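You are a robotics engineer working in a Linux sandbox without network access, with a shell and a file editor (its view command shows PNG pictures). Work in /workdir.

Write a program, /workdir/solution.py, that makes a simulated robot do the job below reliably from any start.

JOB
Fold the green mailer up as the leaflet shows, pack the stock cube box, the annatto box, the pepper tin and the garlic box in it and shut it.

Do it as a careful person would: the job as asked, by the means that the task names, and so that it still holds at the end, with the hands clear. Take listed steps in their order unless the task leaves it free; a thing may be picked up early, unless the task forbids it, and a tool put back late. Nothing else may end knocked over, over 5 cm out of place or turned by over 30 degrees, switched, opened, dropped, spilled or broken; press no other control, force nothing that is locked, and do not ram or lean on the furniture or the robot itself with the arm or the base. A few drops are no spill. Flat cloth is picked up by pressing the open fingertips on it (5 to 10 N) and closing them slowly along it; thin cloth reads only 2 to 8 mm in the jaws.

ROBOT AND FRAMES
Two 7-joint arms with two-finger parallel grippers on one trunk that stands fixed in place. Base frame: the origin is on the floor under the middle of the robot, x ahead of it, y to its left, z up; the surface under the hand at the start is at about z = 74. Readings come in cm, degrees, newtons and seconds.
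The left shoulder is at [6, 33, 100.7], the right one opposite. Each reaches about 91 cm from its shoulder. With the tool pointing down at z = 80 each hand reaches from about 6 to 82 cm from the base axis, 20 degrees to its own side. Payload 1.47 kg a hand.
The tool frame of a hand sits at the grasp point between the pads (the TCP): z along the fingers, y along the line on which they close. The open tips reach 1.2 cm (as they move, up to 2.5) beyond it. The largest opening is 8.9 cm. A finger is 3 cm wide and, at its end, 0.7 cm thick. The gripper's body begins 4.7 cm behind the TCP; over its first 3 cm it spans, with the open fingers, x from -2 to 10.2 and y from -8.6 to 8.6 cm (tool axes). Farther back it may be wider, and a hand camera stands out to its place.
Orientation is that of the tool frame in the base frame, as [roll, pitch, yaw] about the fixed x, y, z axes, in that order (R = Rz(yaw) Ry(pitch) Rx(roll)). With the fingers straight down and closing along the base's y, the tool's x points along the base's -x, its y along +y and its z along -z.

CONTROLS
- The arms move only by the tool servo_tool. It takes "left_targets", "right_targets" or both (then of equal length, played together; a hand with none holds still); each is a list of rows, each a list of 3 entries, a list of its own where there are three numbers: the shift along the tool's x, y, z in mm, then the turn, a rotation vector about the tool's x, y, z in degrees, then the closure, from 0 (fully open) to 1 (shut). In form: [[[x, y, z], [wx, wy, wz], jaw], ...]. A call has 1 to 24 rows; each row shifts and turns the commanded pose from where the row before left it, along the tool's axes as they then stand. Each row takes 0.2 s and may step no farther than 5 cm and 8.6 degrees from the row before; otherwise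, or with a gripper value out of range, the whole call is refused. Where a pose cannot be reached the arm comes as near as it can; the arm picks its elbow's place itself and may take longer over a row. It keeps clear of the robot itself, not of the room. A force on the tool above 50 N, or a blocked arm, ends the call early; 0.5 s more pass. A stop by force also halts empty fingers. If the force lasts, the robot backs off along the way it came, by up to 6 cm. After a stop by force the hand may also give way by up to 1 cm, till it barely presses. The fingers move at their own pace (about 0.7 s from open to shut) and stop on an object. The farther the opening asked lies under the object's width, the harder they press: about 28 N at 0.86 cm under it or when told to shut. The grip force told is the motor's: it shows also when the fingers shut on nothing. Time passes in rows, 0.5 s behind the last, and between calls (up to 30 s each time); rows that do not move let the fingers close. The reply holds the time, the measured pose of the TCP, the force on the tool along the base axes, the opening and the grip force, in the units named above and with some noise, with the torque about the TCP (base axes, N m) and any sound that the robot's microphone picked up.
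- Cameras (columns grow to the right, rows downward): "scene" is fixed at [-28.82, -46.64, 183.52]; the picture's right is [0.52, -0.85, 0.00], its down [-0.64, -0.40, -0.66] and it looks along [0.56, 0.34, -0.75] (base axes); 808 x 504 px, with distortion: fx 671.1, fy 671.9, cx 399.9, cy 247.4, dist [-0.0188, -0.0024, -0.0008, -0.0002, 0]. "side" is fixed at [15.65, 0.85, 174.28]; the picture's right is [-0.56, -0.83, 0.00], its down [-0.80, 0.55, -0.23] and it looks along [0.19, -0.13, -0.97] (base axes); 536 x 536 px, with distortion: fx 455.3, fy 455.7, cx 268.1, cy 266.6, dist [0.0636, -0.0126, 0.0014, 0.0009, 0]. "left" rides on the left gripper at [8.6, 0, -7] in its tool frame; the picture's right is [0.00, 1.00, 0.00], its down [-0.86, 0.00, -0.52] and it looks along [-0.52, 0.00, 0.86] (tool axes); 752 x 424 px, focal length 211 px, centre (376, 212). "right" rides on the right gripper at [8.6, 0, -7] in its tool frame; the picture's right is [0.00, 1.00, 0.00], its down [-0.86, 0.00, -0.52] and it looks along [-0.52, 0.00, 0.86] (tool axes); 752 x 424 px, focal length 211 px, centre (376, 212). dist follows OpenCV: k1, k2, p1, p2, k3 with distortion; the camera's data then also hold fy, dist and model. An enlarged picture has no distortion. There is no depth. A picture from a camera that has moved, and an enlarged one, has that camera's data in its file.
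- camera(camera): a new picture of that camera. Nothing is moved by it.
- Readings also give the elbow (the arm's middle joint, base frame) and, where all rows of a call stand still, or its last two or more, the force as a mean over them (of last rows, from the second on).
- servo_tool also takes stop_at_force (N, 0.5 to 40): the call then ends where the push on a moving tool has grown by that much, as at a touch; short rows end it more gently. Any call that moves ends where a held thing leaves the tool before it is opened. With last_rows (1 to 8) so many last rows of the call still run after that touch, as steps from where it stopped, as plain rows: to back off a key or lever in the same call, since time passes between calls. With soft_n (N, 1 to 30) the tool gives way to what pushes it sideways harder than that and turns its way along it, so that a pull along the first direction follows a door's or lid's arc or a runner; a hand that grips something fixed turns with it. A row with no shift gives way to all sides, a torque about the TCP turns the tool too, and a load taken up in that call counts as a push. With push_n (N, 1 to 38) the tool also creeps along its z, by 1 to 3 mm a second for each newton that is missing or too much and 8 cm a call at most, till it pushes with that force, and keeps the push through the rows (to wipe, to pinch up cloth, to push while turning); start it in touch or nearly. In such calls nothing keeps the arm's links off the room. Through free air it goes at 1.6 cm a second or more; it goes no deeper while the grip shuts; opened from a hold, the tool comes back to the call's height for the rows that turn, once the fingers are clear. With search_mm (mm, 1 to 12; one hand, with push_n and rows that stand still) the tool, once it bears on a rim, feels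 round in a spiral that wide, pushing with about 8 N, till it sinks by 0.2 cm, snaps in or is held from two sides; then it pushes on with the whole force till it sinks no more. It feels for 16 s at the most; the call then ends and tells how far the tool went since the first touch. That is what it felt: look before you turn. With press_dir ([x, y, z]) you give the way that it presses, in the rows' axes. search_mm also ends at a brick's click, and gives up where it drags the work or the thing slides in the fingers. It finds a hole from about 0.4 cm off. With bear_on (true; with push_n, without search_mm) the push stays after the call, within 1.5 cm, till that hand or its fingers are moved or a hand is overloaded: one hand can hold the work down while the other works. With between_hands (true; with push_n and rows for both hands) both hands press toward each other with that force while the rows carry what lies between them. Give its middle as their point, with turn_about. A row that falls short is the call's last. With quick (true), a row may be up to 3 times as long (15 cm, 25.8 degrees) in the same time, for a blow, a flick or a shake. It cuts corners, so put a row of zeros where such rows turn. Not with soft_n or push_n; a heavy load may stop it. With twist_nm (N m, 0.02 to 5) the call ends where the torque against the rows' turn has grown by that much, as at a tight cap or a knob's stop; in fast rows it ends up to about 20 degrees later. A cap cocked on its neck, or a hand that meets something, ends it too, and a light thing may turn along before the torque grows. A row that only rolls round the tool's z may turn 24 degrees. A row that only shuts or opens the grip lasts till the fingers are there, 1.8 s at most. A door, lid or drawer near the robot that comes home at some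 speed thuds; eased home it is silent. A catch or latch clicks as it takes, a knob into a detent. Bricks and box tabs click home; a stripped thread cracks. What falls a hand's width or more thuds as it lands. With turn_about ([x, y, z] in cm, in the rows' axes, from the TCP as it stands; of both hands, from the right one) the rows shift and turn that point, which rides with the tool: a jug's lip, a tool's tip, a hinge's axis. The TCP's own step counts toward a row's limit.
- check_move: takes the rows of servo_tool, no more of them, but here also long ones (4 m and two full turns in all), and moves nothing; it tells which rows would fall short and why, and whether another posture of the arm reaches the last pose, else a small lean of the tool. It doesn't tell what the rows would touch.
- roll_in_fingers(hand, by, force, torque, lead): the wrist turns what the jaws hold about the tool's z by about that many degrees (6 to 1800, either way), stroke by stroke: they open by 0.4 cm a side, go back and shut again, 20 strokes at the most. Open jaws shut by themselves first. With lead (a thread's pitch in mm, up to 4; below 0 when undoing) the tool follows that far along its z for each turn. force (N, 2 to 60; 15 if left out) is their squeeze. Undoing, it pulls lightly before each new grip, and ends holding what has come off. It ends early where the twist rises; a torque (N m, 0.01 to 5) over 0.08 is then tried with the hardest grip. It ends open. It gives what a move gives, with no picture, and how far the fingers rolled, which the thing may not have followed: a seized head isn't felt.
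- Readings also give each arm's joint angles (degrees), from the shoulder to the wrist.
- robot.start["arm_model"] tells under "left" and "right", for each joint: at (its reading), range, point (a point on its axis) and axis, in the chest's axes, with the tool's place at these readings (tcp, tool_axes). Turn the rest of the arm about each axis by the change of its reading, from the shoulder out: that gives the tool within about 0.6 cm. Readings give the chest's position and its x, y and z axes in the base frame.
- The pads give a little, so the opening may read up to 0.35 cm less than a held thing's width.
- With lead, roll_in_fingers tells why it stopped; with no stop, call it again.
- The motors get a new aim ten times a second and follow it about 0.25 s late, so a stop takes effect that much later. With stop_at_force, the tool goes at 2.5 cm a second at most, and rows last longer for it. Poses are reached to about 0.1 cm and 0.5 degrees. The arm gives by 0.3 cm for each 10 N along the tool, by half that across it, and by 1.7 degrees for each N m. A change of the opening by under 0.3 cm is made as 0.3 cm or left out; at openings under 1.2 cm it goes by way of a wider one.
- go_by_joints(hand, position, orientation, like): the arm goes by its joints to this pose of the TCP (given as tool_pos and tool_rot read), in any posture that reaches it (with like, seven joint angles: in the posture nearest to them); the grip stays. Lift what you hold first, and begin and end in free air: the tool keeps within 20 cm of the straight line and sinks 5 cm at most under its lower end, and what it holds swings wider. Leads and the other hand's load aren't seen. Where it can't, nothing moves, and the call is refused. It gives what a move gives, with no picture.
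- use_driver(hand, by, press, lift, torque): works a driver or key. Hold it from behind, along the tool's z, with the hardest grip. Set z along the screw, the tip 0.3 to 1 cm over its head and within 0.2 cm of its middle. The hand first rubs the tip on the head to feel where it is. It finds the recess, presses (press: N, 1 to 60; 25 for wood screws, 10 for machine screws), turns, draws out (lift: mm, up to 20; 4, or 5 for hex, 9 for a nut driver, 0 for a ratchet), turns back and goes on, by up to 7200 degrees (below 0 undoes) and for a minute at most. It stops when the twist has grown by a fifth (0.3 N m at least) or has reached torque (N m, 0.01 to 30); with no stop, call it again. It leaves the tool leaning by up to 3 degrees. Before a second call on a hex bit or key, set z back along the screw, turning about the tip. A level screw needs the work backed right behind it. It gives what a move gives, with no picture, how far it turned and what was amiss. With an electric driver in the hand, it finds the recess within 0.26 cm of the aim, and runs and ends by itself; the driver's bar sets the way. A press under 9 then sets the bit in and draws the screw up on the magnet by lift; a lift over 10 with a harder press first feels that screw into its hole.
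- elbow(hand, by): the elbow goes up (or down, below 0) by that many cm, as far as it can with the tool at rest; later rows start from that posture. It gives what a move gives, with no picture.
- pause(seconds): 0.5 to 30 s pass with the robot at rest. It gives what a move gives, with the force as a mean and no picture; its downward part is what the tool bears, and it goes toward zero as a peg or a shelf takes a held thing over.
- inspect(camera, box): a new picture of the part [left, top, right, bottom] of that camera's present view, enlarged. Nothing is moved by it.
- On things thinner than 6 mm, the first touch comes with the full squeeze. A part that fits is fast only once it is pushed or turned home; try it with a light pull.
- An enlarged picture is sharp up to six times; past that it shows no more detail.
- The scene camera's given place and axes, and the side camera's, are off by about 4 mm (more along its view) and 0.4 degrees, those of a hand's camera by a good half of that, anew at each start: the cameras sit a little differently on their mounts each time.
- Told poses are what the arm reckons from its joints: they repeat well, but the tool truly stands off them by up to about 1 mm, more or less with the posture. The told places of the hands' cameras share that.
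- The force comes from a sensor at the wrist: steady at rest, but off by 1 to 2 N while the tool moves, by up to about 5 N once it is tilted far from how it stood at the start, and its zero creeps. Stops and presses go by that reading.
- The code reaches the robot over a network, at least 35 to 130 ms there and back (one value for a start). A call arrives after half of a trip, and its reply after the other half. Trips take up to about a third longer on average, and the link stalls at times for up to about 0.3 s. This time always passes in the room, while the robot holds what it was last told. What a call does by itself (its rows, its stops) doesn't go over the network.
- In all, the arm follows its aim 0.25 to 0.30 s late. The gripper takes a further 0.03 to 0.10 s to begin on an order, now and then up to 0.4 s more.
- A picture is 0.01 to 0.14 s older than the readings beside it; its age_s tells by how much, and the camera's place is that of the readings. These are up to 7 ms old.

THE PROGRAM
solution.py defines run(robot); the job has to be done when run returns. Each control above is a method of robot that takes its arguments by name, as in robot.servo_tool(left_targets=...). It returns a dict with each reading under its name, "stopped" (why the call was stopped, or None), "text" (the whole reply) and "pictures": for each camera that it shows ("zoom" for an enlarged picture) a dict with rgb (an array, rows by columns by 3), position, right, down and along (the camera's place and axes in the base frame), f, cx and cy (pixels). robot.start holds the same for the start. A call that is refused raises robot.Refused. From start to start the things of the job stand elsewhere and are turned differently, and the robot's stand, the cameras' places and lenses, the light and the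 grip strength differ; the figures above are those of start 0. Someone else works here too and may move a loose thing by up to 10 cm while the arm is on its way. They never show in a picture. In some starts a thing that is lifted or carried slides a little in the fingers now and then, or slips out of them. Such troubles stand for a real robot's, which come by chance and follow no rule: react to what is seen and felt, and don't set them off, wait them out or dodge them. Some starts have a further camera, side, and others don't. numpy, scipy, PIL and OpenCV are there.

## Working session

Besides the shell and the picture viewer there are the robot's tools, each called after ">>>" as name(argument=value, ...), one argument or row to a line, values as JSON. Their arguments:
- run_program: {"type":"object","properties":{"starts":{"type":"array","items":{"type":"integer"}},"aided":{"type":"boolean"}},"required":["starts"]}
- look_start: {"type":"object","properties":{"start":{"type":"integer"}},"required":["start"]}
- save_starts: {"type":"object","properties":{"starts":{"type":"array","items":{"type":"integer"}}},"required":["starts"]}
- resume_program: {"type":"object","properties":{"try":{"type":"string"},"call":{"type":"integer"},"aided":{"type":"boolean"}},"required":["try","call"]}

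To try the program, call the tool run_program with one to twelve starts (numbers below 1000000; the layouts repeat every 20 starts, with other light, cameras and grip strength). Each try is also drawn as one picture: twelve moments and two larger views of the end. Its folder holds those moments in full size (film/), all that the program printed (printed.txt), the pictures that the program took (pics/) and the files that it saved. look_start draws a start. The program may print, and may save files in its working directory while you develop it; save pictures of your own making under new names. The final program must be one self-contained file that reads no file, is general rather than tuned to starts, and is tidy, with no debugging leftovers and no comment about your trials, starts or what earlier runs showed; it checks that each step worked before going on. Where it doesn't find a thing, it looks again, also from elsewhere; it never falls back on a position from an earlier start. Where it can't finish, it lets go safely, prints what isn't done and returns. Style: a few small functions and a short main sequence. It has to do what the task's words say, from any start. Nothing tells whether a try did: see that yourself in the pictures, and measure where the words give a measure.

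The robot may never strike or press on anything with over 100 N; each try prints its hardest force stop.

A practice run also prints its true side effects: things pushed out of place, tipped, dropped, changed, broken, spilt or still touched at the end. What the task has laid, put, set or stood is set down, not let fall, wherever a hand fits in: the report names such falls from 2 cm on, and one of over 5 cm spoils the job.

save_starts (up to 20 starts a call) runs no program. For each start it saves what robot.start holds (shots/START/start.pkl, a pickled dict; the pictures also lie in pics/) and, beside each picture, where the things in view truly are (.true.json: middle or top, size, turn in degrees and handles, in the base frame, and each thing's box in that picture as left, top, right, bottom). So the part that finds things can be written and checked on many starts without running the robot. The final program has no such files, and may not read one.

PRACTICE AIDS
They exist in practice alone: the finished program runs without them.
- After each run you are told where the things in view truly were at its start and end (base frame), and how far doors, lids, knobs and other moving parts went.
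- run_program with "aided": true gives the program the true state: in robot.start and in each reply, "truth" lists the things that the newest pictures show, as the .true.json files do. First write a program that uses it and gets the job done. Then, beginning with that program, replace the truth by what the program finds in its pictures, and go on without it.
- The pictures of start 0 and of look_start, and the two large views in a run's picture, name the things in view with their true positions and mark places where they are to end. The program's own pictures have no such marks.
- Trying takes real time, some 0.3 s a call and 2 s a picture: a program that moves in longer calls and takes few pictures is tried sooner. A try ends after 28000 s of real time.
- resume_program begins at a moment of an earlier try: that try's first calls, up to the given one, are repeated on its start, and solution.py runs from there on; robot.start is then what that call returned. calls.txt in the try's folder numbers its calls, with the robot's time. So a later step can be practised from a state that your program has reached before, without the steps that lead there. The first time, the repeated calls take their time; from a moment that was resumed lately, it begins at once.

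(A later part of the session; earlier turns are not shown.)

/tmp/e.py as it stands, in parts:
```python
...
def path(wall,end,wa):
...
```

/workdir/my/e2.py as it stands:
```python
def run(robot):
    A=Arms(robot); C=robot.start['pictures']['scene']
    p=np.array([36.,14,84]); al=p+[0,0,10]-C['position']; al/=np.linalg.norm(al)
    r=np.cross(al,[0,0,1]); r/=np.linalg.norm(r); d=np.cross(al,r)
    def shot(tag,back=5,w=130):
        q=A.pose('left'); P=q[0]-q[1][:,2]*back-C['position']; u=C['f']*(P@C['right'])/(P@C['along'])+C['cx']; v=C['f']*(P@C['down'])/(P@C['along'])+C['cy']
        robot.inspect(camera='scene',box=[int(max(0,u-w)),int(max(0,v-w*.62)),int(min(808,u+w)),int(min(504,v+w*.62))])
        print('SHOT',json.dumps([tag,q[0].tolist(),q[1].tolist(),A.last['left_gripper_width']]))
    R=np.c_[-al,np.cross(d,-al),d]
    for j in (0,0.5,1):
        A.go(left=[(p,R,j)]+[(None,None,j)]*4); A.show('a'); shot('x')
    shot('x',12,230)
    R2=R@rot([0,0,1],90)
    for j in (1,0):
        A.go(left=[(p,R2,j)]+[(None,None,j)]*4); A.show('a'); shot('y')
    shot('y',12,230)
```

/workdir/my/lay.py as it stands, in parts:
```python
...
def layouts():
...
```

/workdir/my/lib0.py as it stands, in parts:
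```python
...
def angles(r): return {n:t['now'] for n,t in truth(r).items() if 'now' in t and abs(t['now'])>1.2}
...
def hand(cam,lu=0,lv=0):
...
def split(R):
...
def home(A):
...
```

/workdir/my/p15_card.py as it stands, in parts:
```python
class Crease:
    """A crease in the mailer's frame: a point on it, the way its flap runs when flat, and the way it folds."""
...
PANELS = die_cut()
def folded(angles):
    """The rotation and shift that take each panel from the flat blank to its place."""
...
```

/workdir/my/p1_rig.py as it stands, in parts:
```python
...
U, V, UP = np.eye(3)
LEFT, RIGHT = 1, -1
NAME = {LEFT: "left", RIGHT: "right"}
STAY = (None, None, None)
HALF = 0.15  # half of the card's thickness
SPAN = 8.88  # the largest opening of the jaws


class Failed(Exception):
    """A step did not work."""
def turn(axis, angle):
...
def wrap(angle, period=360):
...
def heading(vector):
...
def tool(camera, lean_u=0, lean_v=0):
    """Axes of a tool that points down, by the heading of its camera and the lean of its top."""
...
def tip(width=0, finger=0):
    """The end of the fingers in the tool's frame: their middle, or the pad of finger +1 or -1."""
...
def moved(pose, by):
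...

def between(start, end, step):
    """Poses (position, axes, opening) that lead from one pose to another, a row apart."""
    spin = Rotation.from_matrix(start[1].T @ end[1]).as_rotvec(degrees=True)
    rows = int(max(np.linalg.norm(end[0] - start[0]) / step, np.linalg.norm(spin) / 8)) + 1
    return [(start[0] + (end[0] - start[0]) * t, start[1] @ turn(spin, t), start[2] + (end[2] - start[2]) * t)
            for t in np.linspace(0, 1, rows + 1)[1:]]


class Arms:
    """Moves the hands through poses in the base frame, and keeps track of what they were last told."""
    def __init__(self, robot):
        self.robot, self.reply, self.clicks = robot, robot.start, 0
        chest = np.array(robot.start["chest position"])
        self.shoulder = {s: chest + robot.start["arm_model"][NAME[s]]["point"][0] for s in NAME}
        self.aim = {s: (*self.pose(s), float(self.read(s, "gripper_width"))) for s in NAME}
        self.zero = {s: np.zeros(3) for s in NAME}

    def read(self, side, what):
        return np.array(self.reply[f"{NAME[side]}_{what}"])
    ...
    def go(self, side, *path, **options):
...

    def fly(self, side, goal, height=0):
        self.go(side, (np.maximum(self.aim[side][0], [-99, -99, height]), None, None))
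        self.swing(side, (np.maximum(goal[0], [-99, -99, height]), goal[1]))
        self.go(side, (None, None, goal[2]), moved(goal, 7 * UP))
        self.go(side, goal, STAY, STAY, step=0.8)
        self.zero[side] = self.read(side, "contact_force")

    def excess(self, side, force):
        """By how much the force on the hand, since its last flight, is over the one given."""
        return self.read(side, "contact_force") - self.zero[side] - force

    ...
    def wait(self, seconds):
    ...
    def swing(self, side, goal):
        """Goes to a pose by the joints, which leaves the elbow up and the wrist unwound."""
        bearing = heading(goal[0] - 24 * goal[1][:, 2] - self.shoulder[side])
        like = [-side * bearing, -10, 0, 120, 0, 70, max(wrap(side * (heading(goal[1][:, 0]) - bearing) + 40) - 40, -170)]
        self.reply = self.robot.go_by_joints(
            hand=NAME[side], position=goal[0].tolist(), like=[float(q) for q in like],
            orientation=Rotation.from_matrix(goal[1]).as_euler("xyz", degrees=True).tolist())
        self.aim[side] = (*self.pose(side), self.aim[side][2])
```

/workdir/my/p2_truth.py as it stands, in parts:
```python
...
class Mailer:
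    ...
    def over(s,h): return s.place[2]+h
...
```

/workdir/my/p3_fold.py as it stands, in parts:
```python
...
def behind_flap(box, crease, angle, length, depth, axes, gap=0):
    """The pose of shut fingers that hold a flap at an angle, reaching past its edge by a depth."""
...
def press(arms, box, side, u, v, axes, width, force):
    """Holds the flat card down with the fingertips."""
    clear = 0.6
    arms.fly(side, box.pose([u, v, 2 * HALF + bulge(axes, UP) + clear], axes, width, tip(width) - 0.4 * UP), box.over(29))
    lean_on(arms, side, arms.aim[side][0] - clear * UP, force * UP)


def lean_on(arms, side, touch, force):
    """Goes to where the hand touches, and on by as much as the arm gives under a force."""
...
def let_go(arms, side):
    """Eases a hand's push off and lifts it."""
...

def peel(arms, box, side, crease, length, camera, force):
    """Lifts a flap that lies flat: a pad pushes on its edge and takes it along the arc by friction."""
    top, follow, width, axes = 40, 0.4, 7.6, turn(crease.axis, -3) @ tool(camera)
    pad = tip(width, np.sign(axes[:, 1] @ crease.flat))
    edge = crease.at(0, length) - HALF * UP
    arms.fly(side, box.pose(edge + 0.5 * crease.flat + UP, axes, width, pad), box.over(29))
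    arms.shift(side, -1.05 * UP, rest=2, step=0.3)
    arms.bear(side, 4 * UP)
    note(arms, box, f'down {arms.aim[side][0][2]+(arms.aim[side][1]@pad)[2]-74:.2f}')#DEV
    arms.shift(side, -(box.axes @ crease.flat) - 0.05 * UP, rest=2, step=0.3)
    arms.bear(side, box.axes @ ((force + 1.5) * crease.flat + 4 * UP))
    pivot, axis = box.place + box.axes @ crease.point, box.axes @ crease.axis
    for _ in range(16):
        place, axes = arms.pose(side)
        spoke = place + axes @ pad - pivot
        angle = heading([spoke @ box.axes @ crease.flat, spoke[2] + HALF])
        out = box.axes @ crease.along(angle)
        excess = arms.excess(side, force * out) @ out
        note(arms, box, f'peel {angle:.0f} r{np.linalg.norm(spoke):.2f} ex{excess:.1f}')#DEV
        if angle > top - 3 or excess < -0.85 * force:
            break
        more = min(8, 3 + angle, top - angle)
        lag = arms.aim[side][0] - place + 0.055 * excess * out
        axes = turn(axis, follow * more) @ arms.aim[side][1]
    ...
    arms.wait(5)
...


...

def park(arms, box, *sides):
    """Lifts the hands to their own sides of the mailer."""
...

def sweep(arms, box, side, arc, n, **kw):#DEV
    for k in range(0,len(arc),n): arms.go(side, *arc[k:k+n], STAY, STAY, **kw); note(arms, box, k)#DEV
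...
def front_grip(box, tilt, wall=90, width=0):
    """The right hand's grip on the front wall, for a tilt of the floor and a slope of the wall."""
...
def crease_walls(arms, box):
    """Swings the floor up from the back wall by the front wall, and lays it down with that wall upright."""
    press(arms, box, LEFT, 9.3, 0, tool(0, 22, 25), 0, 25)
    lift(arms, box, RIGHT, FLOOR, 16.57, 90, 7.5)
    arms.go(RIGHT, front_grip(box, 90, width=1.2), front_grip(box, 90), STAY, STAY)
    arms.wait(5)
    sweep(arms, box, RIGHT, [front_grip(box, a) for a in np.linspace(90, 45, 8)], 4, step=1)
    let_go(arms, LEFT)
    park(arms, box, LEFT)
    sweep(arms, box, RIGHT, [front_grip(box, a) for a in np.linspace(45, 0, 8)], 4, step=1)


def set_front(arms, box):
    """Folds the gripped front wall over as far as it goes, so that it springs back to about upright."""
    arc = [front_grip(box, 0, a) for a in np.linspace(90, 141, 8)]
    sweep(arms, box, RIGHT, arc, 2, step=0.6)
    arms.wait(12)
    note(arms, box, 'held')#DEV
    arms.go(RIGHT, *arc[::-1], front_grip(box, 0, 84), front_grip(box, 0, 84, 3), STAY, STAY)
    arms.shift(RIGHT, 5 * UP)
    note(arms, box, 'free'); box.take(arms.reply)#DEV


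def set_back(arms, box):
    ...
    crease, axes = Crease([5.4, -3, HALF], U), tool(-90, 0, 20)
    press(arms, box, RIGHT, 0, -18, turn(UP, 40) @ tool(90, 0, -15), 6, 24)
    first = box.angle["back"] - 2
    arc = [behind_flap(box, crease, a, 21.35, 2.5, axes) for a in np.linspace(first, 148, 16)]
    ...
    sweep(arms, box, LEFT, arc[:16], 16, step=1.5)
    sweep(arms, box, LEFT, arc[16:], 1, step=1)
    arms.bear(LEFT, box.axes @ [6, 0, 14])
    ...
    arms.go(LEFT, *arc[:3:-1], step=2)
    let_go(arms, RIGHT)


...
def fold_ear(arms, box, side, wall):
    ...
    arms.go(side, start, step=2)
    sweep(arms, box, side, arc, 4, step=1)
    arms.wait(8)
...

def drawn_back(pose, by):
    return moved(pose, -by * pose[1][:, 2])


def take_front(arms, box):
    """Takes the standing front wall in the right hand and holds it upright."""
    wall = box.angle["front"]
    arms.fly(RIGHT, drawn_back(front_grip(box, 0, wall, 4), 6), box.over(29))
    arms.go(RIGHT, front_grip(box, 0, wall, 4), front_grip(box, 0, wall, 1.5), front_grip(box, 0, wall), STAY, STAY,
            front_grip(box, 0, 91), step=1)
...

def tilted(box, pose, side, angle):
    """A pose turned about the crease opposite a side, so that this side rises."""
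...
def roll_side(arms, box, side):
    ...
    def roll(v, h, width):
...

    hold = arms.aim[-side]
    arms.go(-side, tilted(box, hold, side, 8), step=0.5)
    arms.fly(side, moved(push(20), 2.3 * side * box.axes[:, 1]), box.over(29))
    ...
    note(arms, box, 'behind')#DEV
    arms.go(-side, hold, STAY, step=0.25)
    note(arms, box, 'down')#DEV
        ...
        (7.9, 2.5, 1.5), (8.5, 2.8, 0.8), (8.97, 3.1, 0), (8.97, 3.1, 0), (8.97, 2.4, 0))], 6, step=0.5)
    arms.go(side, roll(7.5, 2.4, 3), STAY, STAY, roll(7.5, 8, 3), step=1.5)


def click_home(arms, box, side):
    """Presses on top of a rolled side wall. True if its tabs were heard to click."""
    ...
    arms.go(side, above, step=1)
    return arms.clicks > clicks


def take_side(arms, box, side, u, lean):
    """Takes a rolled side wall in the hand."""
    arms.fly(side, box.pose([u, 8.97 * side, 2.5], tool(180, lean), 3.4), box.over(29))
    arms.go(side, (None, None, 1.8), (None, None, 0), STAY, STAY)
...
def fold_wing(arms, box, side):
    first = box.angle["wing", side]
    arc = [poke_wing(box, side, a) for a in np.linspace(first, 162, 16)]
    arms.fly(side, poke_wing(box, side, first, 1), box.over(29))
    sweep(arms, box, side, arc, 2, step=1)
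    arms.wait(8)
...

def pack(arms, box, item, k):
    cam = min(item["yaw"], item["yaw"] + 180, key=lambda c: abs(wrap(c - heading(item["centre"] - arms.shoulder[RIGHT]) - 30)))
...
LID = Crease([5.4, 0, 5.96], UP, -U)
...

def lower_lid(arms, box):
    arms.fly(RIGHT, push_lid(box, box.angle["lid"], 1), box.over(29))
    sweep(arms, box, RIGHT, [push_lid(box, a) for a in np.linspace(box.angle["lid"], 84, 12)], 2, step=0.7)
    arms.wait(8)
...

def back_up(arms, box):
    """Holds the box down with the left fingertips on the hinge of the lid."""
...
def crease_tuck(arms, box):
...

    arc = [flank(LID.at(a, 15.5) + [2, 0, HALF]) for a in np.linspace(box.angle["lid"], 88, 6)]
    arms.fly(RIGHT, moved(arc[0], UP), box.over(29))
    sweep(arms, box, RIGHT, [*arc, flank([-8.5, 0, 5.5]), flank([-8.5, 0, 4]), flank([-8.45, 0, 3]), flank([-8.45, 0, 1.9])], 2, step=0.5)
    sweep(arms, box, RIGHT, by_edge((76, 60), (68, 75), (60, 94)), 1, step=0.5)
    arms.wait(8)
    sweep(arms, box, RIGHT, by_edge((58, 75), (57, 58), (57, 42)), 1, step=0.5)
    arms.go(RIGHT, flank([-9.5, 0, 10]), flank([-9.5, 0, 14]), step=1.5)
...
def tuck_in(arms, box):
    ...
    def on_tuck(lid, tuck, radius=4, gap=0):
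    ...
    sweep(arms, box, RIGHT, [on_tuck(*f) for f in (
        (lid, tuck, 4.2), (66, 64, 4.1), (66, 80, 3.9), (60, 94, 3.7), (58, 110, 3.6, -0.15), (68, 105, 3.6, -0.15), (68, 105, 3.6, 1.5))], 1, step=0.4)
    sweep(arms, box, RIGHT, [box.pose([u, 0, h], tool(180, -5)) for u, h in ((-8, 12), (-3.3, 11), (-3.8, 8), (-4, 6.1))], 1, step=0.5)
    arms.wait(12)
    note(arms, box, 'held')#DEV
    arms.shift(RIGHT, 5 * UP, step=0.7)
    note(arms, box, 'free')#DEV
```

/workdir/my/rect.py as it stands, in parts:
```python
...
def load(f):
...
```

View /workdir/my/m.png

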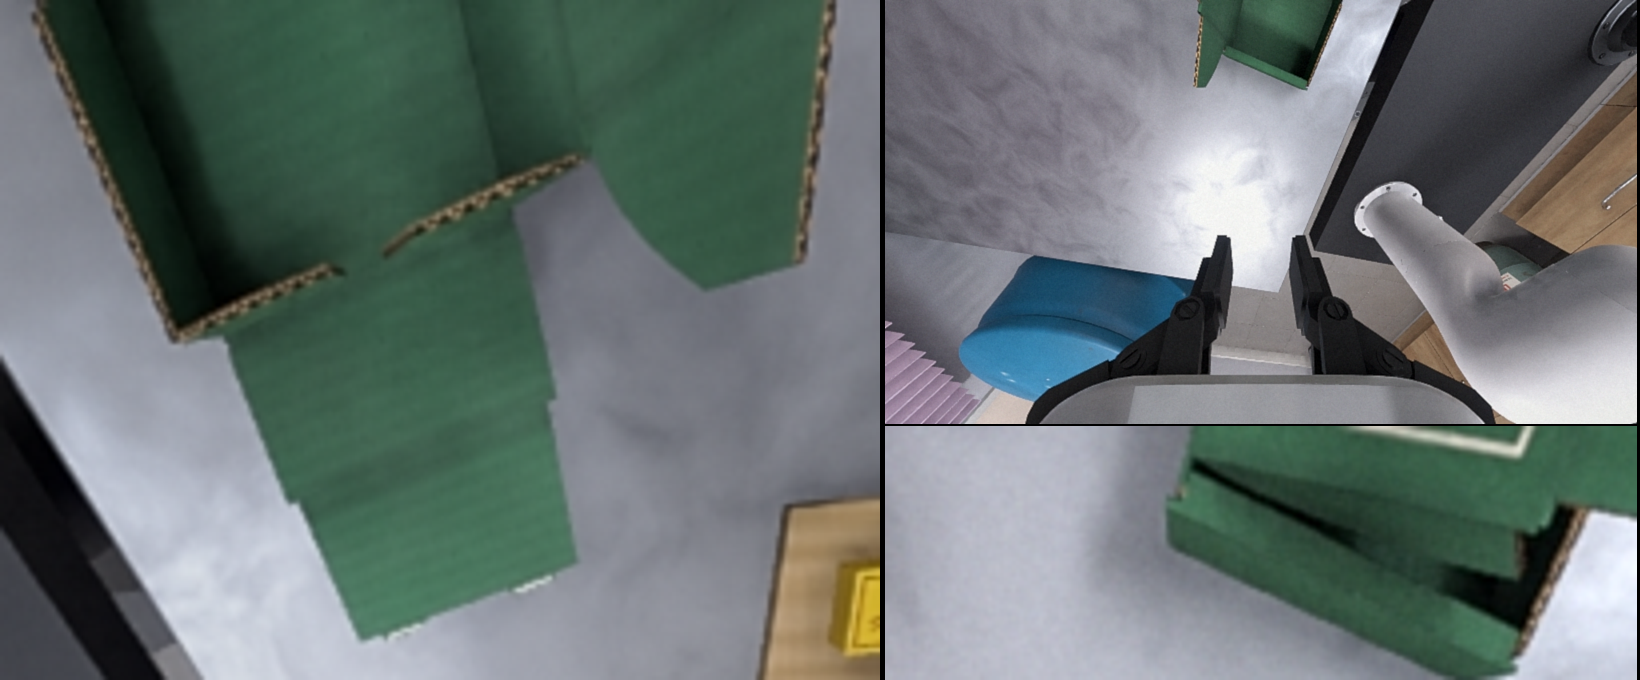

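```bash
cd /workdir && cp my/p1_rig.py my/p1_rig_055.py && cp my/p2_truth.py my/p2_truth_055.py && cp my/m1.py my/m1_055.py
python - <<'P'
s=open('my/p1_rig.py').read()
s=s.replace('''SPAN = 8.88  # the largest opening of the jaws
''','''SPAN = 8.88  # the largest opening of the jaws
TABLE = 74
ALOFT = TABLE + 29  # the hands clear the standing lid at this height
''')
s=s.replace('''        self.zero = {s: np.zeros(3) for s in NAME}
''','''        self.zero = {s: np.zeros(3) for s in NAME}
        self.holds = {}  # the way in which a hand holds the mailer
''')
i=s.index("    def fly("); j=s.index("    def excess")
s=s[:i]+'''    def rise(self, side):
        self.go(side, aloft(self.aim[side]))

    def fly(self, side, goal):
        """Goes over everything to a pose, and down to it with care."""
        self.rise(side)
        self.swing(side, aloft(goal))
        self.go(side, (None, None, goal[2]), moved(goal, min(7, self.aim[side][0][2] - goal[0][2]) * UP))
        if not self.go(side, goal, step=0.5, stop_at_force=7):
            raise Failed("the hand met something on its way down")
        self.go(side, STAY, STAY)
        self.zero[side] = self.read(side, "contact_force")

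'''+s[j:]
s=s.replace('''def between(''','''def drawn_back(pose, by):
    return moved(pose, -by * pose[1][:, 2])


def aloft(pose):
    return moved(pose, max(ALOFT - pose[0][2], 0) * UP)


def between(''')
s=s.replace("like = [-side * bearing, -10, 0, 120, 0, 70, max(wrap(side * (heading(goal[1][:, 0]) - bearing) + 40) - 40, -170)]",
 "like = [-side * bearing, -10, 0, 120, 0, 70, max(wrap(side * (heading(goal[1][:, 0]) - bearing) + 22) - 22, -170)]")
open('my/p1_rig.py','w').write(s)
P
cat > my/p2_see.py <<'E'
def rim(outline, spacing):
    """Points along a flat outline, and the outward direction at each."""
    points, ways = [], []
    for a, b in zip(outline, np.roll(outline, -1, 0)):
        length = np.linalg.norm(b - a)
        way, count = np.cross(b - a, UP) / length, round(length / spacing)
        points += [a + (b - a) * (k + 0.5) / count for k in range(count)]
        ways += [way * np.sign(way @ (a - outline.mean(0)))] * count
    return np.array(points), np.array(ways)


RIMS = {name: rim(outline, 0.8) for name, (_, _, outline) in PANELS.items()}
PLACE = {"x": 3, "y": 3, "heading": 10}  # how far a fit may expect each to be off


class Mailer:
    """What is known of the mailer: its place, the angles of its creases and the errors of the cameras' mounts."""

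    def __init__(self):
        self.state = dict.fromkeys([*PLACE, *PANELS], 0.0)
        self.loose, self.hoped = [], {}  # the panels that may have moved, and the angles that a step aims at

    @property
    def place(self):
        return np.array([self.state["x"], self.state["y"], TABLE])

    @property
    def axes(self):
        return turn(UP, self.state["heading"])

    def pose(self, point, axes, width=0, at=None):
        """The hand's pose in the base frame, with its tip or another of its points at a point of the mailer."""
        axes = self.axes @ axes
        return self.place + self.axes @ point - axes @ (tip(width) if at is None else at), axes, width

    def expect(self, angles):
        self.hoped = angles
        self.loose = [name for name in PANELS if name in angles or name in self.loose]

    def settle(self, angles):
        self.state.update(angles)
        self.loose = [name for name in self.loose if name not in angles]


class View:
    """A picture, with how green each of its pixels is."""

    def __init__(self, camera, picture):
        self.camera, self.picture = camera, picture
        self.rgb = cv2.GaussianBlur(picture["rgb"].astype(np.float32), (0, 0), 0.7)
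        red, green, blue = cv2.split(self.rgb)
        self.excess = green - np.maximum(red, blue)
        self.green = np.clip(self.excess / (green + 10) / 0.2 - 0.15, 0, 1)

    def lens(self, state):
        error = np.array([state.get((self.camera, k), 0) for k in range(6)])
        axes = np.array([self.picture[way] for way in ("right", "down", "along")]).T
        return self.picture["position"] + axes @ error[:3], axes @ turn(error[3:], 1)

    def pixels(self, points, state):
        place, axes = self.lens(state)
        rays = (points - place) @ axes
        middle = [self.picture["cx"] - 0.5, self.picture["cy"] - 0.5]
        return self.picture["f"] * rays[..., :2] / np.maximum(rays[..., 2:], 0.1) + middle


def sample(image, pixels):
    return cv2.remap(image, pixels.astype(np.float32), None, cv2.INTER_LINEAR, borderMode=cv2.BORDER_REPLICATE)


def edges(state, view, with_sight=True):
    """Where the rims of the faces turned to a camera lie in its picture, their outward ways, and which are in sight."""
    frames, spin, place = folded(state), turn(UP, state["heading"]), np.array([state["x"], state["y"], TABLE])
    eye = (view.lens(state)[0] - place) @ spin
    points, ways, sight = [], [], []
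    for name, (flat, out) in RIMS.items():
        (axes, shift), crease = frames[name], PANELS[name][1]
        facing = np.sign((eye - shift) @ axes[:, 2] - HALF)
        points.append((flat + facing * HALF * UP) @ axes.T + shift)
        ways.append(out @ axes.T)
        sight.append(((flat - crease.point) @ crease.flat > 0.01) | (state[name] > 30))
    points, ways, sight = map(np.concatenate, (points, ways, sight))
    pixels = view.pixels(points @ spin.T + place, state)
    if not with_sight:
        return pixels
    normals = np.concatenate([[frames[name][0][:, 2]] * len(RIMS[name][0]) for name in RIMS])
    out, along = (view.pixels((points + 0.05 * way) @ spin.T + place, state) - pixels
                  for way in (ways, np.cross(ways, normals)))
    across = along[:, ::-1] * [1, -1] / (np.linalg.norm(along, axis=1, keepdims=True) + 1e-9)
    for name, (_, _, outline) in PANELS.items():
        axes, shift = frames[name]
        start, ends = (eye - shift) @ axes - HALF * UP, (points - shift) @ axes - HALF * UP
        through = start + (ends - start) * (start[2] / (start[2] - ends[:, 2:] + 1e-9))
        inside = ((through > outline.min(0)) & (through < outline.max(0)))[:, :2].all(1)
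        sight &= ~(inside & (start[2] * ends[:, 2] < 0))
    sight &= ((pixels > 0) & (pixels < view.green.shape[::-1])).all(1)
    return pixels, across * np.sign((across * out).sum(1, keepdims=True)), sight


def match(state, view, reach):
    """For each point of the rims: how far out the green ends in a picture, how clearly, and whether it is missing."""
    pixels, out, sight = edges(state, view)
    offsets = np.arange(-reach - 2, reach + 2.1, 0.5)
    lines = pixels[:, None] + offsets[:, None] * out[:, None]
    green, excess = sample(view.green, lines), np.maximum(sample(view.excess, lines), 0)
    drop = (green[:, 1:-7] - green[:, 7:-1]) * (1 - (offsets[4:-4] / (reach + 1)) ** 2)
    best = drop.argmax(1)[:, None] + np.arange(1, 7)
    slope = np.take_along_axis(np.maximum(excess[:, :-1] - excess[:, 1:], 1e-6), best, 1) ** 2
    offset = ((offsets[best] + 0.25) * slope).sum(1) / slope.sum(1)
    return pixels + offset[:, None] * out, out, np.clip(drop.max(1) - 0.25, 0, 1) * sight, (1 - green.max(1)) * sight


def merit(state, views, reach=3):
    return sum(clear.sum() - 0.5 * missing.sum() for *_, clear, missing in (match(state, v, reach) for v in views))


def refine(state, views, spreads):
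    """Fits the named values to the edges in the pictures by robust least squares."""
    first, spread = np.array([state.get(key, 0) for key in spreads]), np.array(list(spreads.values()))
    values = first.astype(float)
    for reach in (6, 4, 3, 2, 2):
        state = {**state, **dict(zip(spreads, values))}
        rows, misses = [np.diag(1 / spread)], [(first - values) / spread]
        for view in views:
            found, out, clear, _ = match(state, view, reach)
            pixels = edges(state, view, False)
            miss = ((found - pixels) * out).sum(1)
            weight = clear / np.hypot(1, 3 * miss / reach)
            moves = [edges({**state, key: state[key] + 0.01}, view, False) - pixels for key in spreads]
            rows.append(((moves * out).sum(2) * 100 * weight).T)
            misses.append(miss * weight)
        values += np.linalg.lstsq(np.concatenate(rows), np.concatenate(misses), rcond=None)[0]
    return {**state, **dict(zip(spreads, values))}


def search(state, maps, inside, outside, span, swing, step):
    """The place near a given one where some points fall on a colour and others beside it, and how well they do."""
    grid = np.arange(-span, span + step / 2, step)
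    places = np.array([(state["x"] + x, state["y"] + y, TABLE) for x in grid for y in grid])
    pace = np.degrees(step / np.linalg.norm(inside[:, :2], axis=1).mean())
    best = -1, state
    for angle in state["heading"] + pace * np.arange(-(swing // pace), swing // pace + 1):
        on, off = (np.mean([sample(colour, view.pixels(places[:, None] + points @ turn(UP, angle).T, state)).mean(1)
                            for view, colour in maps], 0) for points in (inside, outside))
        k = np.argmax(on - off)
        if on[k] - off[k] > best[0]:
            best = on[k] - off[k], {**state, "x": places[k, 0], "y": places[k, 1], "heading": wrap(angle)}
    return best


def relocate(state, views, span, swing):
    """Looks for the mailer, folded as it is, round about its last place."""
    frames = folded(state)
    for step in (2, 0.5):
        inside, outside = (np.concatenate([(flat + by * out)[::4] @ frames[name][0].T + frames[name][1]
                                           for name, (flat, out) in RIMS.items()]) for by in (-0.6 * step, 0.6 * step))
        state = search(state, [(view, view.green) for view in views], inside, outside, span, swing, step)[1]
        span, swing = 2, 10
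    return state


def survey(state, views, panels):
    """Finds the angles of the given panels, then the mailer's exact place."""
    for name in panels:
        step = 2.5 if name in ("back", "lid") else 6
        state = max(({**state, name: angle} for angle in [state[name], *np.arange(-24, 121, step)]),
                    key=lambda guess: merit(guess, views, 4) - 0.01 * abs(guess[name] - state[name]))
    return refine(state, views, {**PLACE, **dict.fromkeys(panels, 10)})


def park(arms, side, place):
    """Lifts a hand to its own side of a place, from where its camera sees it."""
    place = np.r_[place[:2] + [2, 21 * side], ALOFT]
    if np.linalg.norm(arms.aim[side][0] - place) > 2:
        arms.rise(side)
        arms.swing(side, (place, tool(heading(place - arms.shoulder[side]) + 155 * side)))
    arms.go(side, (None, None, 0), STAY)


def snap(arms, camera):
    return View(camera, arms.robot.camera(camera=camera)["pictures"][camera])


def look(arms, box):
    """Measures the mailer anew with the cameras of the hands that are free."""
    free = [side for side in NAME if side not in arms.holds]
    for side in free:
        park(arms, side, box.place)
    measure(box, [snap(arms, NAME[side]) for side in free])


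def measure(box, views):
    guesses = [{**box.state, **box.hoped}] + [box.state] * bool(box.hoped)
    guesses += [relocate(guess, views, 12, 40) for guess in guesses]
    box.state = max((survey(guess, views, box.loose) for guess in guesses), key=lambda state: merit(state, views))
    box.hoped = {}


def find_mailer(arms, box):
    """Finds the flat blank, and learns from it how the hand cameras sit on their mounts."""
    for middle in ((36, 8), (46, 20), (46, -15)):
        for side in (LEFT, RIGHT)[::1 if middle[1] > 0 else -1]:
            park(arms, side, np.array(middle))
        views = [snap(arms, camera) for camera in NAME.values()]
        box.state = refine(relocate({**box.state, "x": 44, "y": middle[1]}, views, 30, 180), views, PLACE)
        if merit(box.state, views) > 120:
            break
    else:
        raise Failed("the mailer was not found")
    for side in NAME:
        for u, v, h, camera in ((4, 16, 24, -70), (-6, 4, 20, 120)):
            park(arms, -side, box.place)
            arms.rise(side)
            arms.swing(side, box.pose([u, v * side, h], tool(camera * side)))
            arms.go(side, STAY)
            views.append(snap(arms, NAME[side]))
    mounts = {(camera, k): 0.25 for camera in NAME.values() for k in range(6)}
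    box.state = refine(box.state, views, {**PLACE, **mounts})
    box.home = box.place


E
python - <<'P'
s=open('/workdir/my/p3_fold.py').read()
def cut(s,a,b):
    i=s.index(a); j=s.index(b,i); return s[:i]+s[j:]
s=s.replace(", box.over(29))",")").replace("box.angle","box.state")
s=cut(s,"def park(","def sweep"); s=cut(s,"def drawn_back","def take_front"); s=cut(s,"def pack(","LID = ")
s=s.replace('''def peel(''','''def release(arms):
    """Takes both hands off the mailer."""
    for side in sorted(NAME, key=lambda s: s in arms.holds):
        if arms.aim[side][0][2] < ALOFT - 1:
            width = 3.4 if arms.holds.pop(side, None) in (take_front, take_ears, take_side) else arms.aim[side][2]
            eased = *arms.pose(side), width
            arms.go(side, (*eased[:2], None), eased, STAY, STAY, STAY, step=1)
            arms.go(side, drawn_back(eased, 6), step=1.5)
    arms.holds = {}


def hold(arms, box, side, way):
    """Has one hand hold the mailer in the given way, unless it does already."""
    if arms.holds.get(side) != way:
        if arms.holds:
            release(arms)
            look(arms, box)
        way(arms, box, side)
        arms.holds[side] = way


def peel(''')
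s=s.replace('''    press(arms, box, LEFT, 9.3''','''    box.expect({"front": 83, "back": 43})
    press(arms, box, LEFT, 9.3''')
s=s.replace('''front_grip(box, 90), STAY, STAY)
''','''front_grip(box, 90), STAY, STAY)
    arms.holds[RIGHT] = take_front
''')
s=s.replace("    park(arms, box, LEFT)\n","    park(arms, LEFT, box.place)\n")
s=s.replace('''np.linspace(45, 0, 8)], 4, step=1)


def set_front(arms, box):
    """Folds the gripped front wall over as far as it goes, so that it springs back to about upright."""
''','''np.linspace(45, 0, 8)], 8, step=1)
    set_front(arms, box)


def set_front(arms, box):
    """Folds the front wall over as far as it goes, so that it springs back to about upright."""
    hold(arms, box, RIGHT, take_front)
''')
s=s.replace('''front_grip(box, 0, 84), front_grip(box, 0, 84, 3), STAY, STAY)
    arms.shift(RIGHT, 5 * UP)
    note(arms, box, 'free'); box.take(arms.reply)#DEV
''','''front_grip(box, 0, 84))
    release(arms)
''')
s=s.replace('''    press(arms, box, RIGHT, 0, -18''','''    box.expect({"back": 87, "lid": 0, ("back ear", LEFT): -11, ("back ear", RIGHT): -11})
    press(arms, box, RIGHT, 0, -18''').replace("    let_go(arms, RIGHT)\n","    release(arms)\n")
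s=s.replace('''    first = box.state[f"{wall} ear", side]
''','''    hold(arms, box, -side, hold_side if side == RIGHT else take_ears)
    box.expect({(f"{wall} ear", side): 91})
    first = box.state[f"{wall} ear", side]
''')
i=s.index("def take_front"); j=s.index("def tilted")
s=s[:i]+'''def take_front(arms, box, side):
    """Takes the standing front wall in the hand."""
    grip = front_grip(box, 0, box.state["front"], 4)
    arms.fly(side, drawn_back(grip, 5))
    arms.go(side, grip, (None, None, 1.5), (None, None, 0), STAY, STAY, step=1)


def nudge(arms, box, wall):
    """Pushes a wall that leans out upright."""
    hold(arms, box, LEFT, hold_side)
    way, length = (U, 21.35) if wall == "back" else (-U, 5.77)
    crease, axes = Crease(5.4 * way + [0, -4, HALF], way), tool(90, 0, -20)
    start = behind_flap(box, crease, box.state[wall], length, 2, axes, 1.2)
    arms.fly(RIGHT, start)
    sweep(arms, box, RIGHT, [behind_flap(box, crease, 98, length, 2, axes)], 3, step=1)
    arms.wait(4)
    sweep(arms, box, RIGHT, [start], 2, step=0.7)


def take_ears(arms, box, side):
    """Takes both ears of a side in the hand."""
    arms.fly(side, box.pose([0, 9 * side, 1], tool(180, -6), 3))
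    arms.go(side, (None, None, 1.3), (None, None, 0), STAY, STAY)


'''+s[j:]
s=s.replace('''    hold = arms.aim[-side]
    arms.go(-side, tilted(box, hold, side, 8), step=0.5)''','''    hold(arms, box, -side, take_ears if side == LEFT else take_side)
    box.expect(dict.fromkeys([(panel, side) for panel in ("outer", "top", "inner")], 90))
    level = arms.aim[-side]
    arms.go(-side, tilted(box, level, side, 8), step=0.5)''').replace("arms.go(-side, hold, STAY","arms.go(-side, level, STAY")
s=s.replace('''roll(7.5, 8, 3), step=1.5)
''','''roll(7.5, 8, 3), step=1.5)
    click_home(arms, box, side)
''').replace('''    return arms.clicks > clicks
''','''    if arms.clicks == clicks:
        print("NO CLICK")
''')
s=s.replace('''def take_side(arms, box, side, u, lean):
    """Takes a rolled side wall in the hand."""
''','''def take_side(arms, box, side):
    """Takes a rolled side wall in the hand, clear of the wing above it."""
    u, lean = (-2.6, -20) if box.state["wing", side] > 20 else (-1.2, 0)
''')
s=s.replace('''    first = box.state["wing", side]
''','''    hold(arms, box, -side, take_side)
    box.expect({("wing", side): 95})
    first = box.state["wing", side]
''').replace("np.linspace(first, 162, 16)","np.linspace(first, 160, 16)").replace("sweep(arms, box, side, arc, 2, step=1)","sweep(arms, box, side, arc, 8, step=1)").replace("sweep(arms, box, side, arc, 4, step=1)","sweep(arms, box, side, arc, 8, step=1)")
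s=s.replace("sweep(arms, box, RIGHT, arc, 2, step=0.6)","sweep(arms, box, RIGHT, arc, 8, step=0.6)").replace("arc[16:], 1,","arc[16:], 4,")
s=s.replace('''def lower_lid(arms, box):
''','''def lower_lid(arms, box):
    box.expect({"lid": 49})
''').replace("84, 12)], 2,","84, 12)], 6,")
s=s.replace("def back_up(arms, box):","def hold_hinge(arms, box, side):").replace('''    arms.fly(LEFT, moved(touch, UP))
    lean_on(arms, LEFT,''','''    arms.fly(side, moved(touch, UP))
    lean_on(arms, side,''')
s=s.replace('''    arc = [flank(LID''','''    hold(arms, box, LEFT, hold_hinge)
    box.expect({"lid": 57, "tuck": 58})
    arc = [flank(LID''').replace("    box.take(arms.reply)#DEV\n","").replace("1.9])], 2,","1.9])], 5,").replace("(60, 94)), 1,","(60, 94)), 3,").replace("(57, 42)), 1,","(57, 42)), 3,")
s=s.replace('''    lid, tuck = box.state["lid"], box.state["tuck"]
    arms.go(RIGHT, on_tuck(lid, tuck, 4.2, 2), step=2)''','''    hold(arms, box, LEFT, hold_hinge)
    box.expect({"lid": 89, "tuck": 91})
    lid, tuck = box.state["lid"], box.state["tuck"]
    arms.fly(RIGHT, on_tuck(lid, tuck, 4.2, 2))''').replace("3.6, 1.5))], 1,","3.6, 1.5))], 5,").replace("(-4, 6.1))], 1,","(-4, 5.95))], 4,")
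s=s.replace('''    arms.shift(RIGHT, 5 * UP, step=0.7)
    note(arms, box, 'free')#DEV
''','''    release(arms)


''')
open('/workdir/my/p3_fold.py','w').write(s)
P
cat > my/p4_pack.py <<'E'
def best_spot(arms, box, board, width, depth):
    """The place and heading at which both arms work best on a mailer of this half width, clear of the board."""
    x, y, angle = (grid.ravel() for grid in np.meshgrid(
        box.home[0] + np.arange(depth + 1), box.home[1] + np.arange(-16, 15), np.arange(-12, 33, 3)))

    def points(part, *local):
        now = [box.state[key] + part * (goal - box.state[key]) for key, goal in zip(PLACE, (x, y, angle))]
        return (now[0] + 1j * now[1])[:, None] + np.exp(1j * np.radians(now[2]))[:, None] * np.array(local)

    def room(part):
        flank = points(part, *(u - 1j * v for u in (-6, 0, 6) for v in (width, width - 6)))
        return np.abs(flank[:, :, None] - board).min((1, 2))

    def short(by):
        return np.maximum(by, 0) ** 2

    cost = 0.02 * np.abs(points(1, 0) - points(0, 0))[:, 0] ** 2 + 10 * short(6 - room(1))
    cost += 10 * sum(short(np.minimum(room(0), 3) - room(part)) for part in (0.25, 0.5, 0.75))
    facing = 0
    for side in NAME:
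        shoulder = complex(*arms.shoulder[side][:2])
        reach = np.abs(points(1, -7 + 20j * side, -1 + 30j * side, -7 + 10j * side, -3 + 0j) - shoulder)
        cost += (short(25 - reach) * (width > 15) + short(reach - 65)).sum(1)
        facing += np.angle(points(1, 0)[:, 0] - shoulder, deg=True) / 2
    k = np.argmin(cost + 0.03 * (angle - facing + 5) ** 2)
    return np.array([x[k], y[k], TABLE]), angle[k]


def shift_mailer(arms, box, board, way, width, depth):
    """Slides the mailer over the table to where the arms work best."""
    for _ in range(3):
        place, angle = best_spot(arms, box, board, width, depth)
        print('SPOT',place,angle)#DEV
        if np.linalg.norm(place - box.place) < 2.5 and abs(angle - box.state["heading"]) < 5:
            return
        hold(arms, box, RIGHT, way)
        grip, spins = arms.aim[RIGHT], [(t, turn(UP, t * (angle - box.state["heading"]))) for t in np.linspace(0, 1, 9)]
        arms.go(RIGHT, *[(box.place + t * (place - box.place) + spin @ (grip[0] - box.place), spin @ grip[1], None)
                         for t, spin in spins], step=1)
        box.state.update(x=place[0], y=place[1], heading=angle)
        release(arms)
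        look(arms, box)


def pack(arms, box, item, k):
    cam = min(item["yaw"], item["yaw"] + 180, key=lambda c: abs(wrap(c - heading(item["centre"] - arms.shoulder[RIGHT]) + 30)))
    axes = turn(UP, cam - 180) @ tool(180, -14)
    grip = np.array(item["centre"]) + (0.6 - item["size"][2] / 2) * UP - axes @ tip(3.5)
    arms.fly(RIGHT, (grip, axes, 5.2))
    arms.go(RIGHT, (None, None, 2.4), STAY, STAY, STAY)
    print('w',arms.read(RIGHT,'gripper_width'))#DEV
    spot = box.pose([0.1, 3 - 6 * (k % 2), 1 + 1.7 * (k // 2)], tool(180, -14), 2.4)
    arms.fly(RIGHT, moved(spot, UP))
    arms.go(RIGHT, spot, STAY, STAY, step=0.3)
    note(arms, box, 'set')#DEV
    arms.go(RIGHT, (None, None, 4.4), STAY, STAY, STAY)
    arms.shift(RIGHT, 6 * UP, step=1.5)


E
cat > my/p5_main.py <<'E'
def until(arms, box, least, step, *details):
    """Does a step, again if need be, until the pictures show the panels at least at the given angles."""
    for attempt in range(4):
        if all(box.state[panel] >= angle for panel, angle in least.items()):
            return
        if attempt == 3:
            raise Failed(f"{step.__name__.replace('_', ' ')} did not work")
        print('STEP',arms.robot.n,step.__name__,*details)#DEV
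        try:
            step(arms, box, *details)
        except (Failed, arms.robot.Refused) as why:
            print("Trying again:", why)
            release(arms)
        look(arms, box)


def main(arms, box):
    find_mailer(arms, box)
    board = find_board(arms, box)
    until(arms, box, {"front": 60, "back": 25}, crease_walls)
    until(arms, box, {"front": 78}, set_front)
    until(arms, box, {"back": 80}, set_back)
    #A
    shift_mailer(arms, box, board, take_front, 22, 11)
    #B
    for wall in ("front", "back"):
        until(arms, box, {(f"{wall} ear", RIGHT): 84}, fold_ear, RIGHT, wall)
    #C
    until(arms, box, {"back": 85}, nudge, "back")
    until(arms, box, {"front": 81}, nudge, "front")
    #D
    for wall in ("front", "back"):
        until(arms, box, {(f"{wall} ear", LEFT): 84}, fold_ear, LEFT, wall)
    #E
    for side in (LEFT, RIGHT):
        until(arms, box, {("outer", side): 84}, roll_side, side)
        box.settle(dict.fromkeys([(panel, side) for panel in ("outer", "top", "inner", "front ear", "back ear")], 90))
    box.settle({"front": 90, "back": 90})
    #F
    for side in (RIGHT, LEFT):
        until(arms, box, {("wing", side): 89}, fold_wing, side)
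    #G
    shift_mailer(arms, box, board, take_side, 10, 3)
    release(arms)
    look(arms, box)
    #H
    pack_all(arms, box)
    look(arms, box)
    #I
    until(arms, box, {"lid": 40}, lower_lid)
    #J
    until(arms, box, {"tuck": 48}, crease_tuck)
    until(arms, box, {"lid": 84}, tuck_in)


E
cat > my/p9_dev.py <<'E'
import builtins, pickle
np.set_printoptions(precision=1, suppress=True, linewidth=200)
def print(*a):
    with open('log.txt','a') as f: builtins.print(*a,file=f)
def truth(r):
    T={t['name'].replace('green mailer ',''):t for t in r.get('truth',[])}; m=T.get('green mailer')
    for wall,e,kids in(('front wall',-1,('left front ear','right front ear')),('back wall',1,('lid','left back ear','right back ear'))):
        for k in kids:
            if m and not m['tilt'] and wall not in T and k in T and T[k]['pivot'][2]>75:
                p=turn(UP,m['yaw']+90).T@(np.array(T[k]['pivot'])-m['centre']); a=np.array(T[k]['axis'])@turn(UP,m['yaw']+90)
                T[wall]={'now':heading([p[0]*e-5.4,p[2]]) if k=='lid' else heading(np.sign(a[2])*a[[0,2]]*[e,1])}
    return T
KEY={'front wall':'front','back wall':'back','lid':'lid','tuck flap':'tuck'}
for s_ in NAME: KEY.update({f'{NAME[s_]} {a}':(b,s_) for a,b in{'front ear':'front ear','back ear':'back ear','outer wall':'outer','wall top':'top','inner wall':'inner','lid wing':'wing'}.items()})
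def abbr(k): return k if isinstance(k,str) else NAME[k[1]][0].upper()+''.join(w[0] for w in k[0].split())
def true_state(r):
    T=truth(r); s={KEY[n]:t['now'] for n,t in T.items() if 'now' in t}
    if 'green mailer' in T: m=T['green mailer']; s.update(x=m['centre'][0],y=m['centre'][1],heading=wrap(m['yaw']+90))
    return s
def note(arms,box,tag):
    T=truth(arms.reply); m=T.get('green mailer'); o=[' ',tag]
    now={abbr(KEY[n]):t['now'] for n,t in T.items() if 'now' in t}; old=note.__dict__
    o+=[f'{k}={a:.0f}' for k,a in now.items() if abs(a-old.get(k,0))>1.5]; old.update({k:a for k,a in now.items() if abs(a-old.get(k,0))>1.5})
    o+=[f'F{NAME[s][0]}{(box.axes.T@arms.excess(s,0)).round().astype(int)}' for s in NAME if np.linalg.norm(arms.excess(s,0))>1.9]
    if m and (np.abs(m['centre']-box.place).max()>.25 or m['tilt']): o+=['M',box.axes.T@(m['centre']-box.place),'%.0f'%wrap(m['yaw']+90-heading(box.axes[:,0])),m['tilt'] or '']
    print(*o)
class Spy:
    def __init__(s,r): s.r=r; s.start=r.start; s.n=0; s.Refused=r.Refused; s.true={}; s.things={}; s.take(r.start)
    def take(s,r):
        s.true.update(true_state(r))
        for n,t in truth(r).items():
            if ('box' in n or 'tin' in n or 'board' in n):
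                if n in s.things and s.watch and np.linalg.norm(np.subtract(t['centre'],s.things[n]['centre']))>.4: print('  MOVED',s.n,n,s.things[n]['centre'],t['centre'])
                s.things[n]=t
    watch=True
    def __getattr__(s,k):
        def f(**kw):
            r=getattr(s.r,k)(**kw); s.n+=1; s.take(r)
            if 'time' in r:
                with open('joints.txt','a') as g: builtins.print(s.n,k[0],*[np.round(r[f'{h}_joint angles']).astype(int) for h in('left','right')],file=g)
            if r.get('stopped'): print('  STOP',s.n,r['stopped'][:75])
            for l in r.get('text','').split('\n'):
                if 'heard' in l.lower(): print('  HEARD',s.n,repr(l[:160]))
            return r
        return f
seen_measure=measure; seen_find=find_mailer; seen_snap=snap; LOOKS=[]; SHOTS=[]
def snap(arms,camera):
    v=seen_snap(arms,camera); SHOTS.append((camera,v.picture)); return v
def record(box,before,tag):
    T=SPY.true; keys=[k for k in PANELS if k in box.loose]
    pickle.dump((tag,SHOTS,before,dict(T),SPY.things),open(f'look{SPY.n:04d}.pkl','wb')); SHOTS.clear()
    if CHEAT: box.state.update(T)
    print(tag,SPY.n,box.place[:2],'%.0f'%box.state['heading'],*[f'{abbr(k)}={box.state[k]:.0f}' for k in keys],*[f'!{abbr(k)}{box.state[k]-T[k]:+.1f}' for k in [*PLACE,*keys] if k in T and abs(box.state[k]-T[k])>{'x':.15,'y':.15,'heading':.9}.get(k,2.5)])
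    pickle.dump(box.__dict__,open(f'box{SPY.n:04d}.pkl','wb'))
def measure(box,views):
    before=pickle.loads(pickle.dumps(box.__dict__))
    if CHEAT: box.hoped={}
    else: seen_measure(box,views)
    record(box,before,'LOOK')
def find_mailer(arms,box):
    seen_find(arms,box); print('mounts',*['%.2f'%v for k,v in box.state.items() if k[0] in('left','right')]); record(box,None,'FIND')
ITEMS=('stock cube box','garlic box','annatto box','pepper tin')
def find_board(arms,box):
    b=SPY.things['seasoning board']
    return np.array([complex(*b['centre'][:2])+np.exp(1j*np.radians(b['yaw']))*complex(u,v) for u in np.linspace(-6,6,7) for v in np.linspace(-15,15,16)])
def pack_all(arms,box):
    for k,n in enumerate(ITEMS):
        SPY.watch=False; pack(arms,box,SPY.things[n],k)
def run(robot):
    import traceback; global SPY
    SPY=Spy(robot); arms=Arms(SPY); box=Mailer()
    try: main(arms,box); print('DONE')
    except Exception: print(''.join(l for l in traceback.format_exc().splitlines(True) if '^^' not in l and 'File' not in l)[-400:],[arms.read(s,'joint angles').round() for s in NAME]); note(arms,box,'fail')
CHEAT=False
E
cat > my/mk.sh <<'E'
cd /workdir/my; cat p1_rig.py p15_card.py p2_see.py p3_fold.py p4_pack.py ${1:-p5_main.py} p9_dev.py > ../solution.py; cd ..; python -c "import solution"
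E
sh my/mk.sh; cat > my/t.py <<'P'
import sys,pickle,time; sys.path.insert(0,'/workdir'); sys.path.insert(0,'/workdir/my')
import solution as S, numpy as np
from lay import layouts
Ls=layouts()
for n in range(20):
    st=pickle.load(open(f'shots/{n}/start.pkl','rb')); m=Ls[n]['green mailer']; box=S.Mailer(); t=time.time(); o=[]
    if n<8:
        views=[S.View(c,st['pictures'][c]) for c in('left','right')]
        s=S.refine(S.relocate({**box.state,'x':44,'y':8},views,30,180),views,S.PLACE)
        o=[round(s['x']-m['centre'][0],2),round(s['y']-m['centre'][1],2),round(S.wrap(s['heading']-m['yaw']-90),1),round(S.merit(s,views)),round(time.time()-t,1)]
    box.state.update(x=m['centre'][0],y=m['centre'][1],heading=S.wrap(m['yaw']+90)); box.home=box.place
    p=np.array([complex(*Ls[n][k]['centre'][:2]) for k in S.ITEMS]); d=(p[1]-p[0])/abs(p[1]-p[0])
    board=np.array([p.mean()+d*complex(u,v) for u in np.linspace(-15,15,16) for v in np.linspace(-6,6,7)]); A=S.Arms(type('R',(),{'start':st}))
    a=S.best_spot(A,box,board,22,11); h=box.state['heading']; box.state.update(x=a[0][0],y=a[0][1],heading=a[1]); sh=[((A.shoulder[s]-box.place)@box.axes)[:2].round().astype(int) for s in(1,-1)]
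    b=S.best_spot(A,box,board,10,3); box.state.update(x=b[0][0],y=b[0][1],heading=b[1])
    print(n,*map(float,o),'|',box.home[:2].round(),h,(a[0]-box.home)[:2],a[1],*sh,'|',(b[0]-box.home)[:2],b[1],*[((A.shoulder[s]-box.place)@box.axes)[:2].round().astype(int) for s in(1,-1)])
P
python my/t.py
```

```text
0 -0.16 -0.03 -0.1 22.0 1.9 | [34.  6.] -6.0 [ 0. -2.] -6 [-31  25] [-24 -40] | [ 0. -1.] 0 [-28  28] [-28 -38]
1 -0.08 0.02 0.4 70.0 1.3 | [32. 16.] 10.0 [9. 2.] 9 [-32  21] [-42 -44] | [3. 3.] 12 [-25  20] [-39 -44]
2 -0.32 0.05 -0.5 32.0 1.3 | [34. 19.] -23.0 [7. 1.] 12 [-32  20] [-46 -45] | [3. 2.] 15 [-27  19] [-44 -44]
3 -0.55 -0.22 0.1 83.0 1.4 | [37. 24.] -10.0 [ 5. -1.] 15 [-32  18] [-49 -45] | [3. 0.] 18 [-29  19] [-50 -44]
4 0.01 0.24 0.0 10.0 1.4 | [33.  3.] 10.0 [4. 6.] 0 [-31  24] [-31 -42] | [3. 6.] 3 [-29  26] [-32 -40]
5 0.03 0.23 -0.3 65.0 1.4 | [33. 15.] -3.0 [7. 8.] 12 [-31  17] [-45 -47] | [3. 7.] 15 [-26  19] [-43 -45]
6 0.08 -0.29 0.1 129.0 1.4 | [35. 16.] 16.0 [6. 0.] 9 [-32  23] [-42 -42] | [3. 0.] 9 [-29  22] [-39 -43]
7 -0.1 -0.13 0.2 193.0 1.3 | [35. 21.] -8.0 [ 4. -3.] 6 [-31  18] [-38 -47] | [ 3. -3.] 12 [-28  21] [-42 -43]
8 | [29. 11.] 7.0 [10.  1.] 3 [-32  22] [-36 -43] | [3. 1.] 6 [-24  23] [-31 -42]
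9 | [40. 23.] -19.0 [0. 7.] 9 [-33   9] [-44 -57] | [0. 2.] 18 [-30  18] [-50 -44]
10 | [42. 17.] 17.0 [0. 6.] 15 [-33  19] [-50 -45] | [0. 5.] 15 [-32  20] [-49 -44]
11 | [45. 22.] -21.0 [0. 0.] 15 [-35  21] [-52 -43] | [0. 0.] 15 [-35  21] [-52 -43]
12 | [33.  5.] -8.0 [11. 14.] 18 [-32  25] [-52 -37] | [ 3. 14.] 12 [-26  20] [-40 -44]
13 | [40. 17.] 33.0 [3. 2.] 12 [-33  21] [-47 -43] | [3. 2.] 12 [-33  21] [-47 -43]
14 | [31. 28.] 3.0 [ 7. -1.] 9 [-31  11] [-41 -54] | [ 3. -1.] 21 [-24  15] [-48 -46]
15 | [37. 14.] -12.0 [5. 8.] 15 [-32  20] [-49 -44] | [3. 8.] 15 [-30  20] [-47 -44]
16 | [32. 22.] -1.0 [8. 4.] 15 [-31  16] [-48 -48] | [3. 5.] 21 [-25  16] [-48 -46]
17 | [32. -2.] 33.0 [ 6. 10.] 3 [-31  27] [-34 -39] | [ 3. 11.] 3 [-28  25] [-31 -41]
18 | [43. 26.] 12.0 [ 0. -3.] 15 [-33  19] [-50 -45] | [ 0. -4.] 15 [-33  20] [-50 -44]
19 | [50. 25.] -13.0 [ 0. -6.] 12 [-40  23] [-54 -41] | [ 0. -7.] 9 [-41  22] [-51 -43]
```

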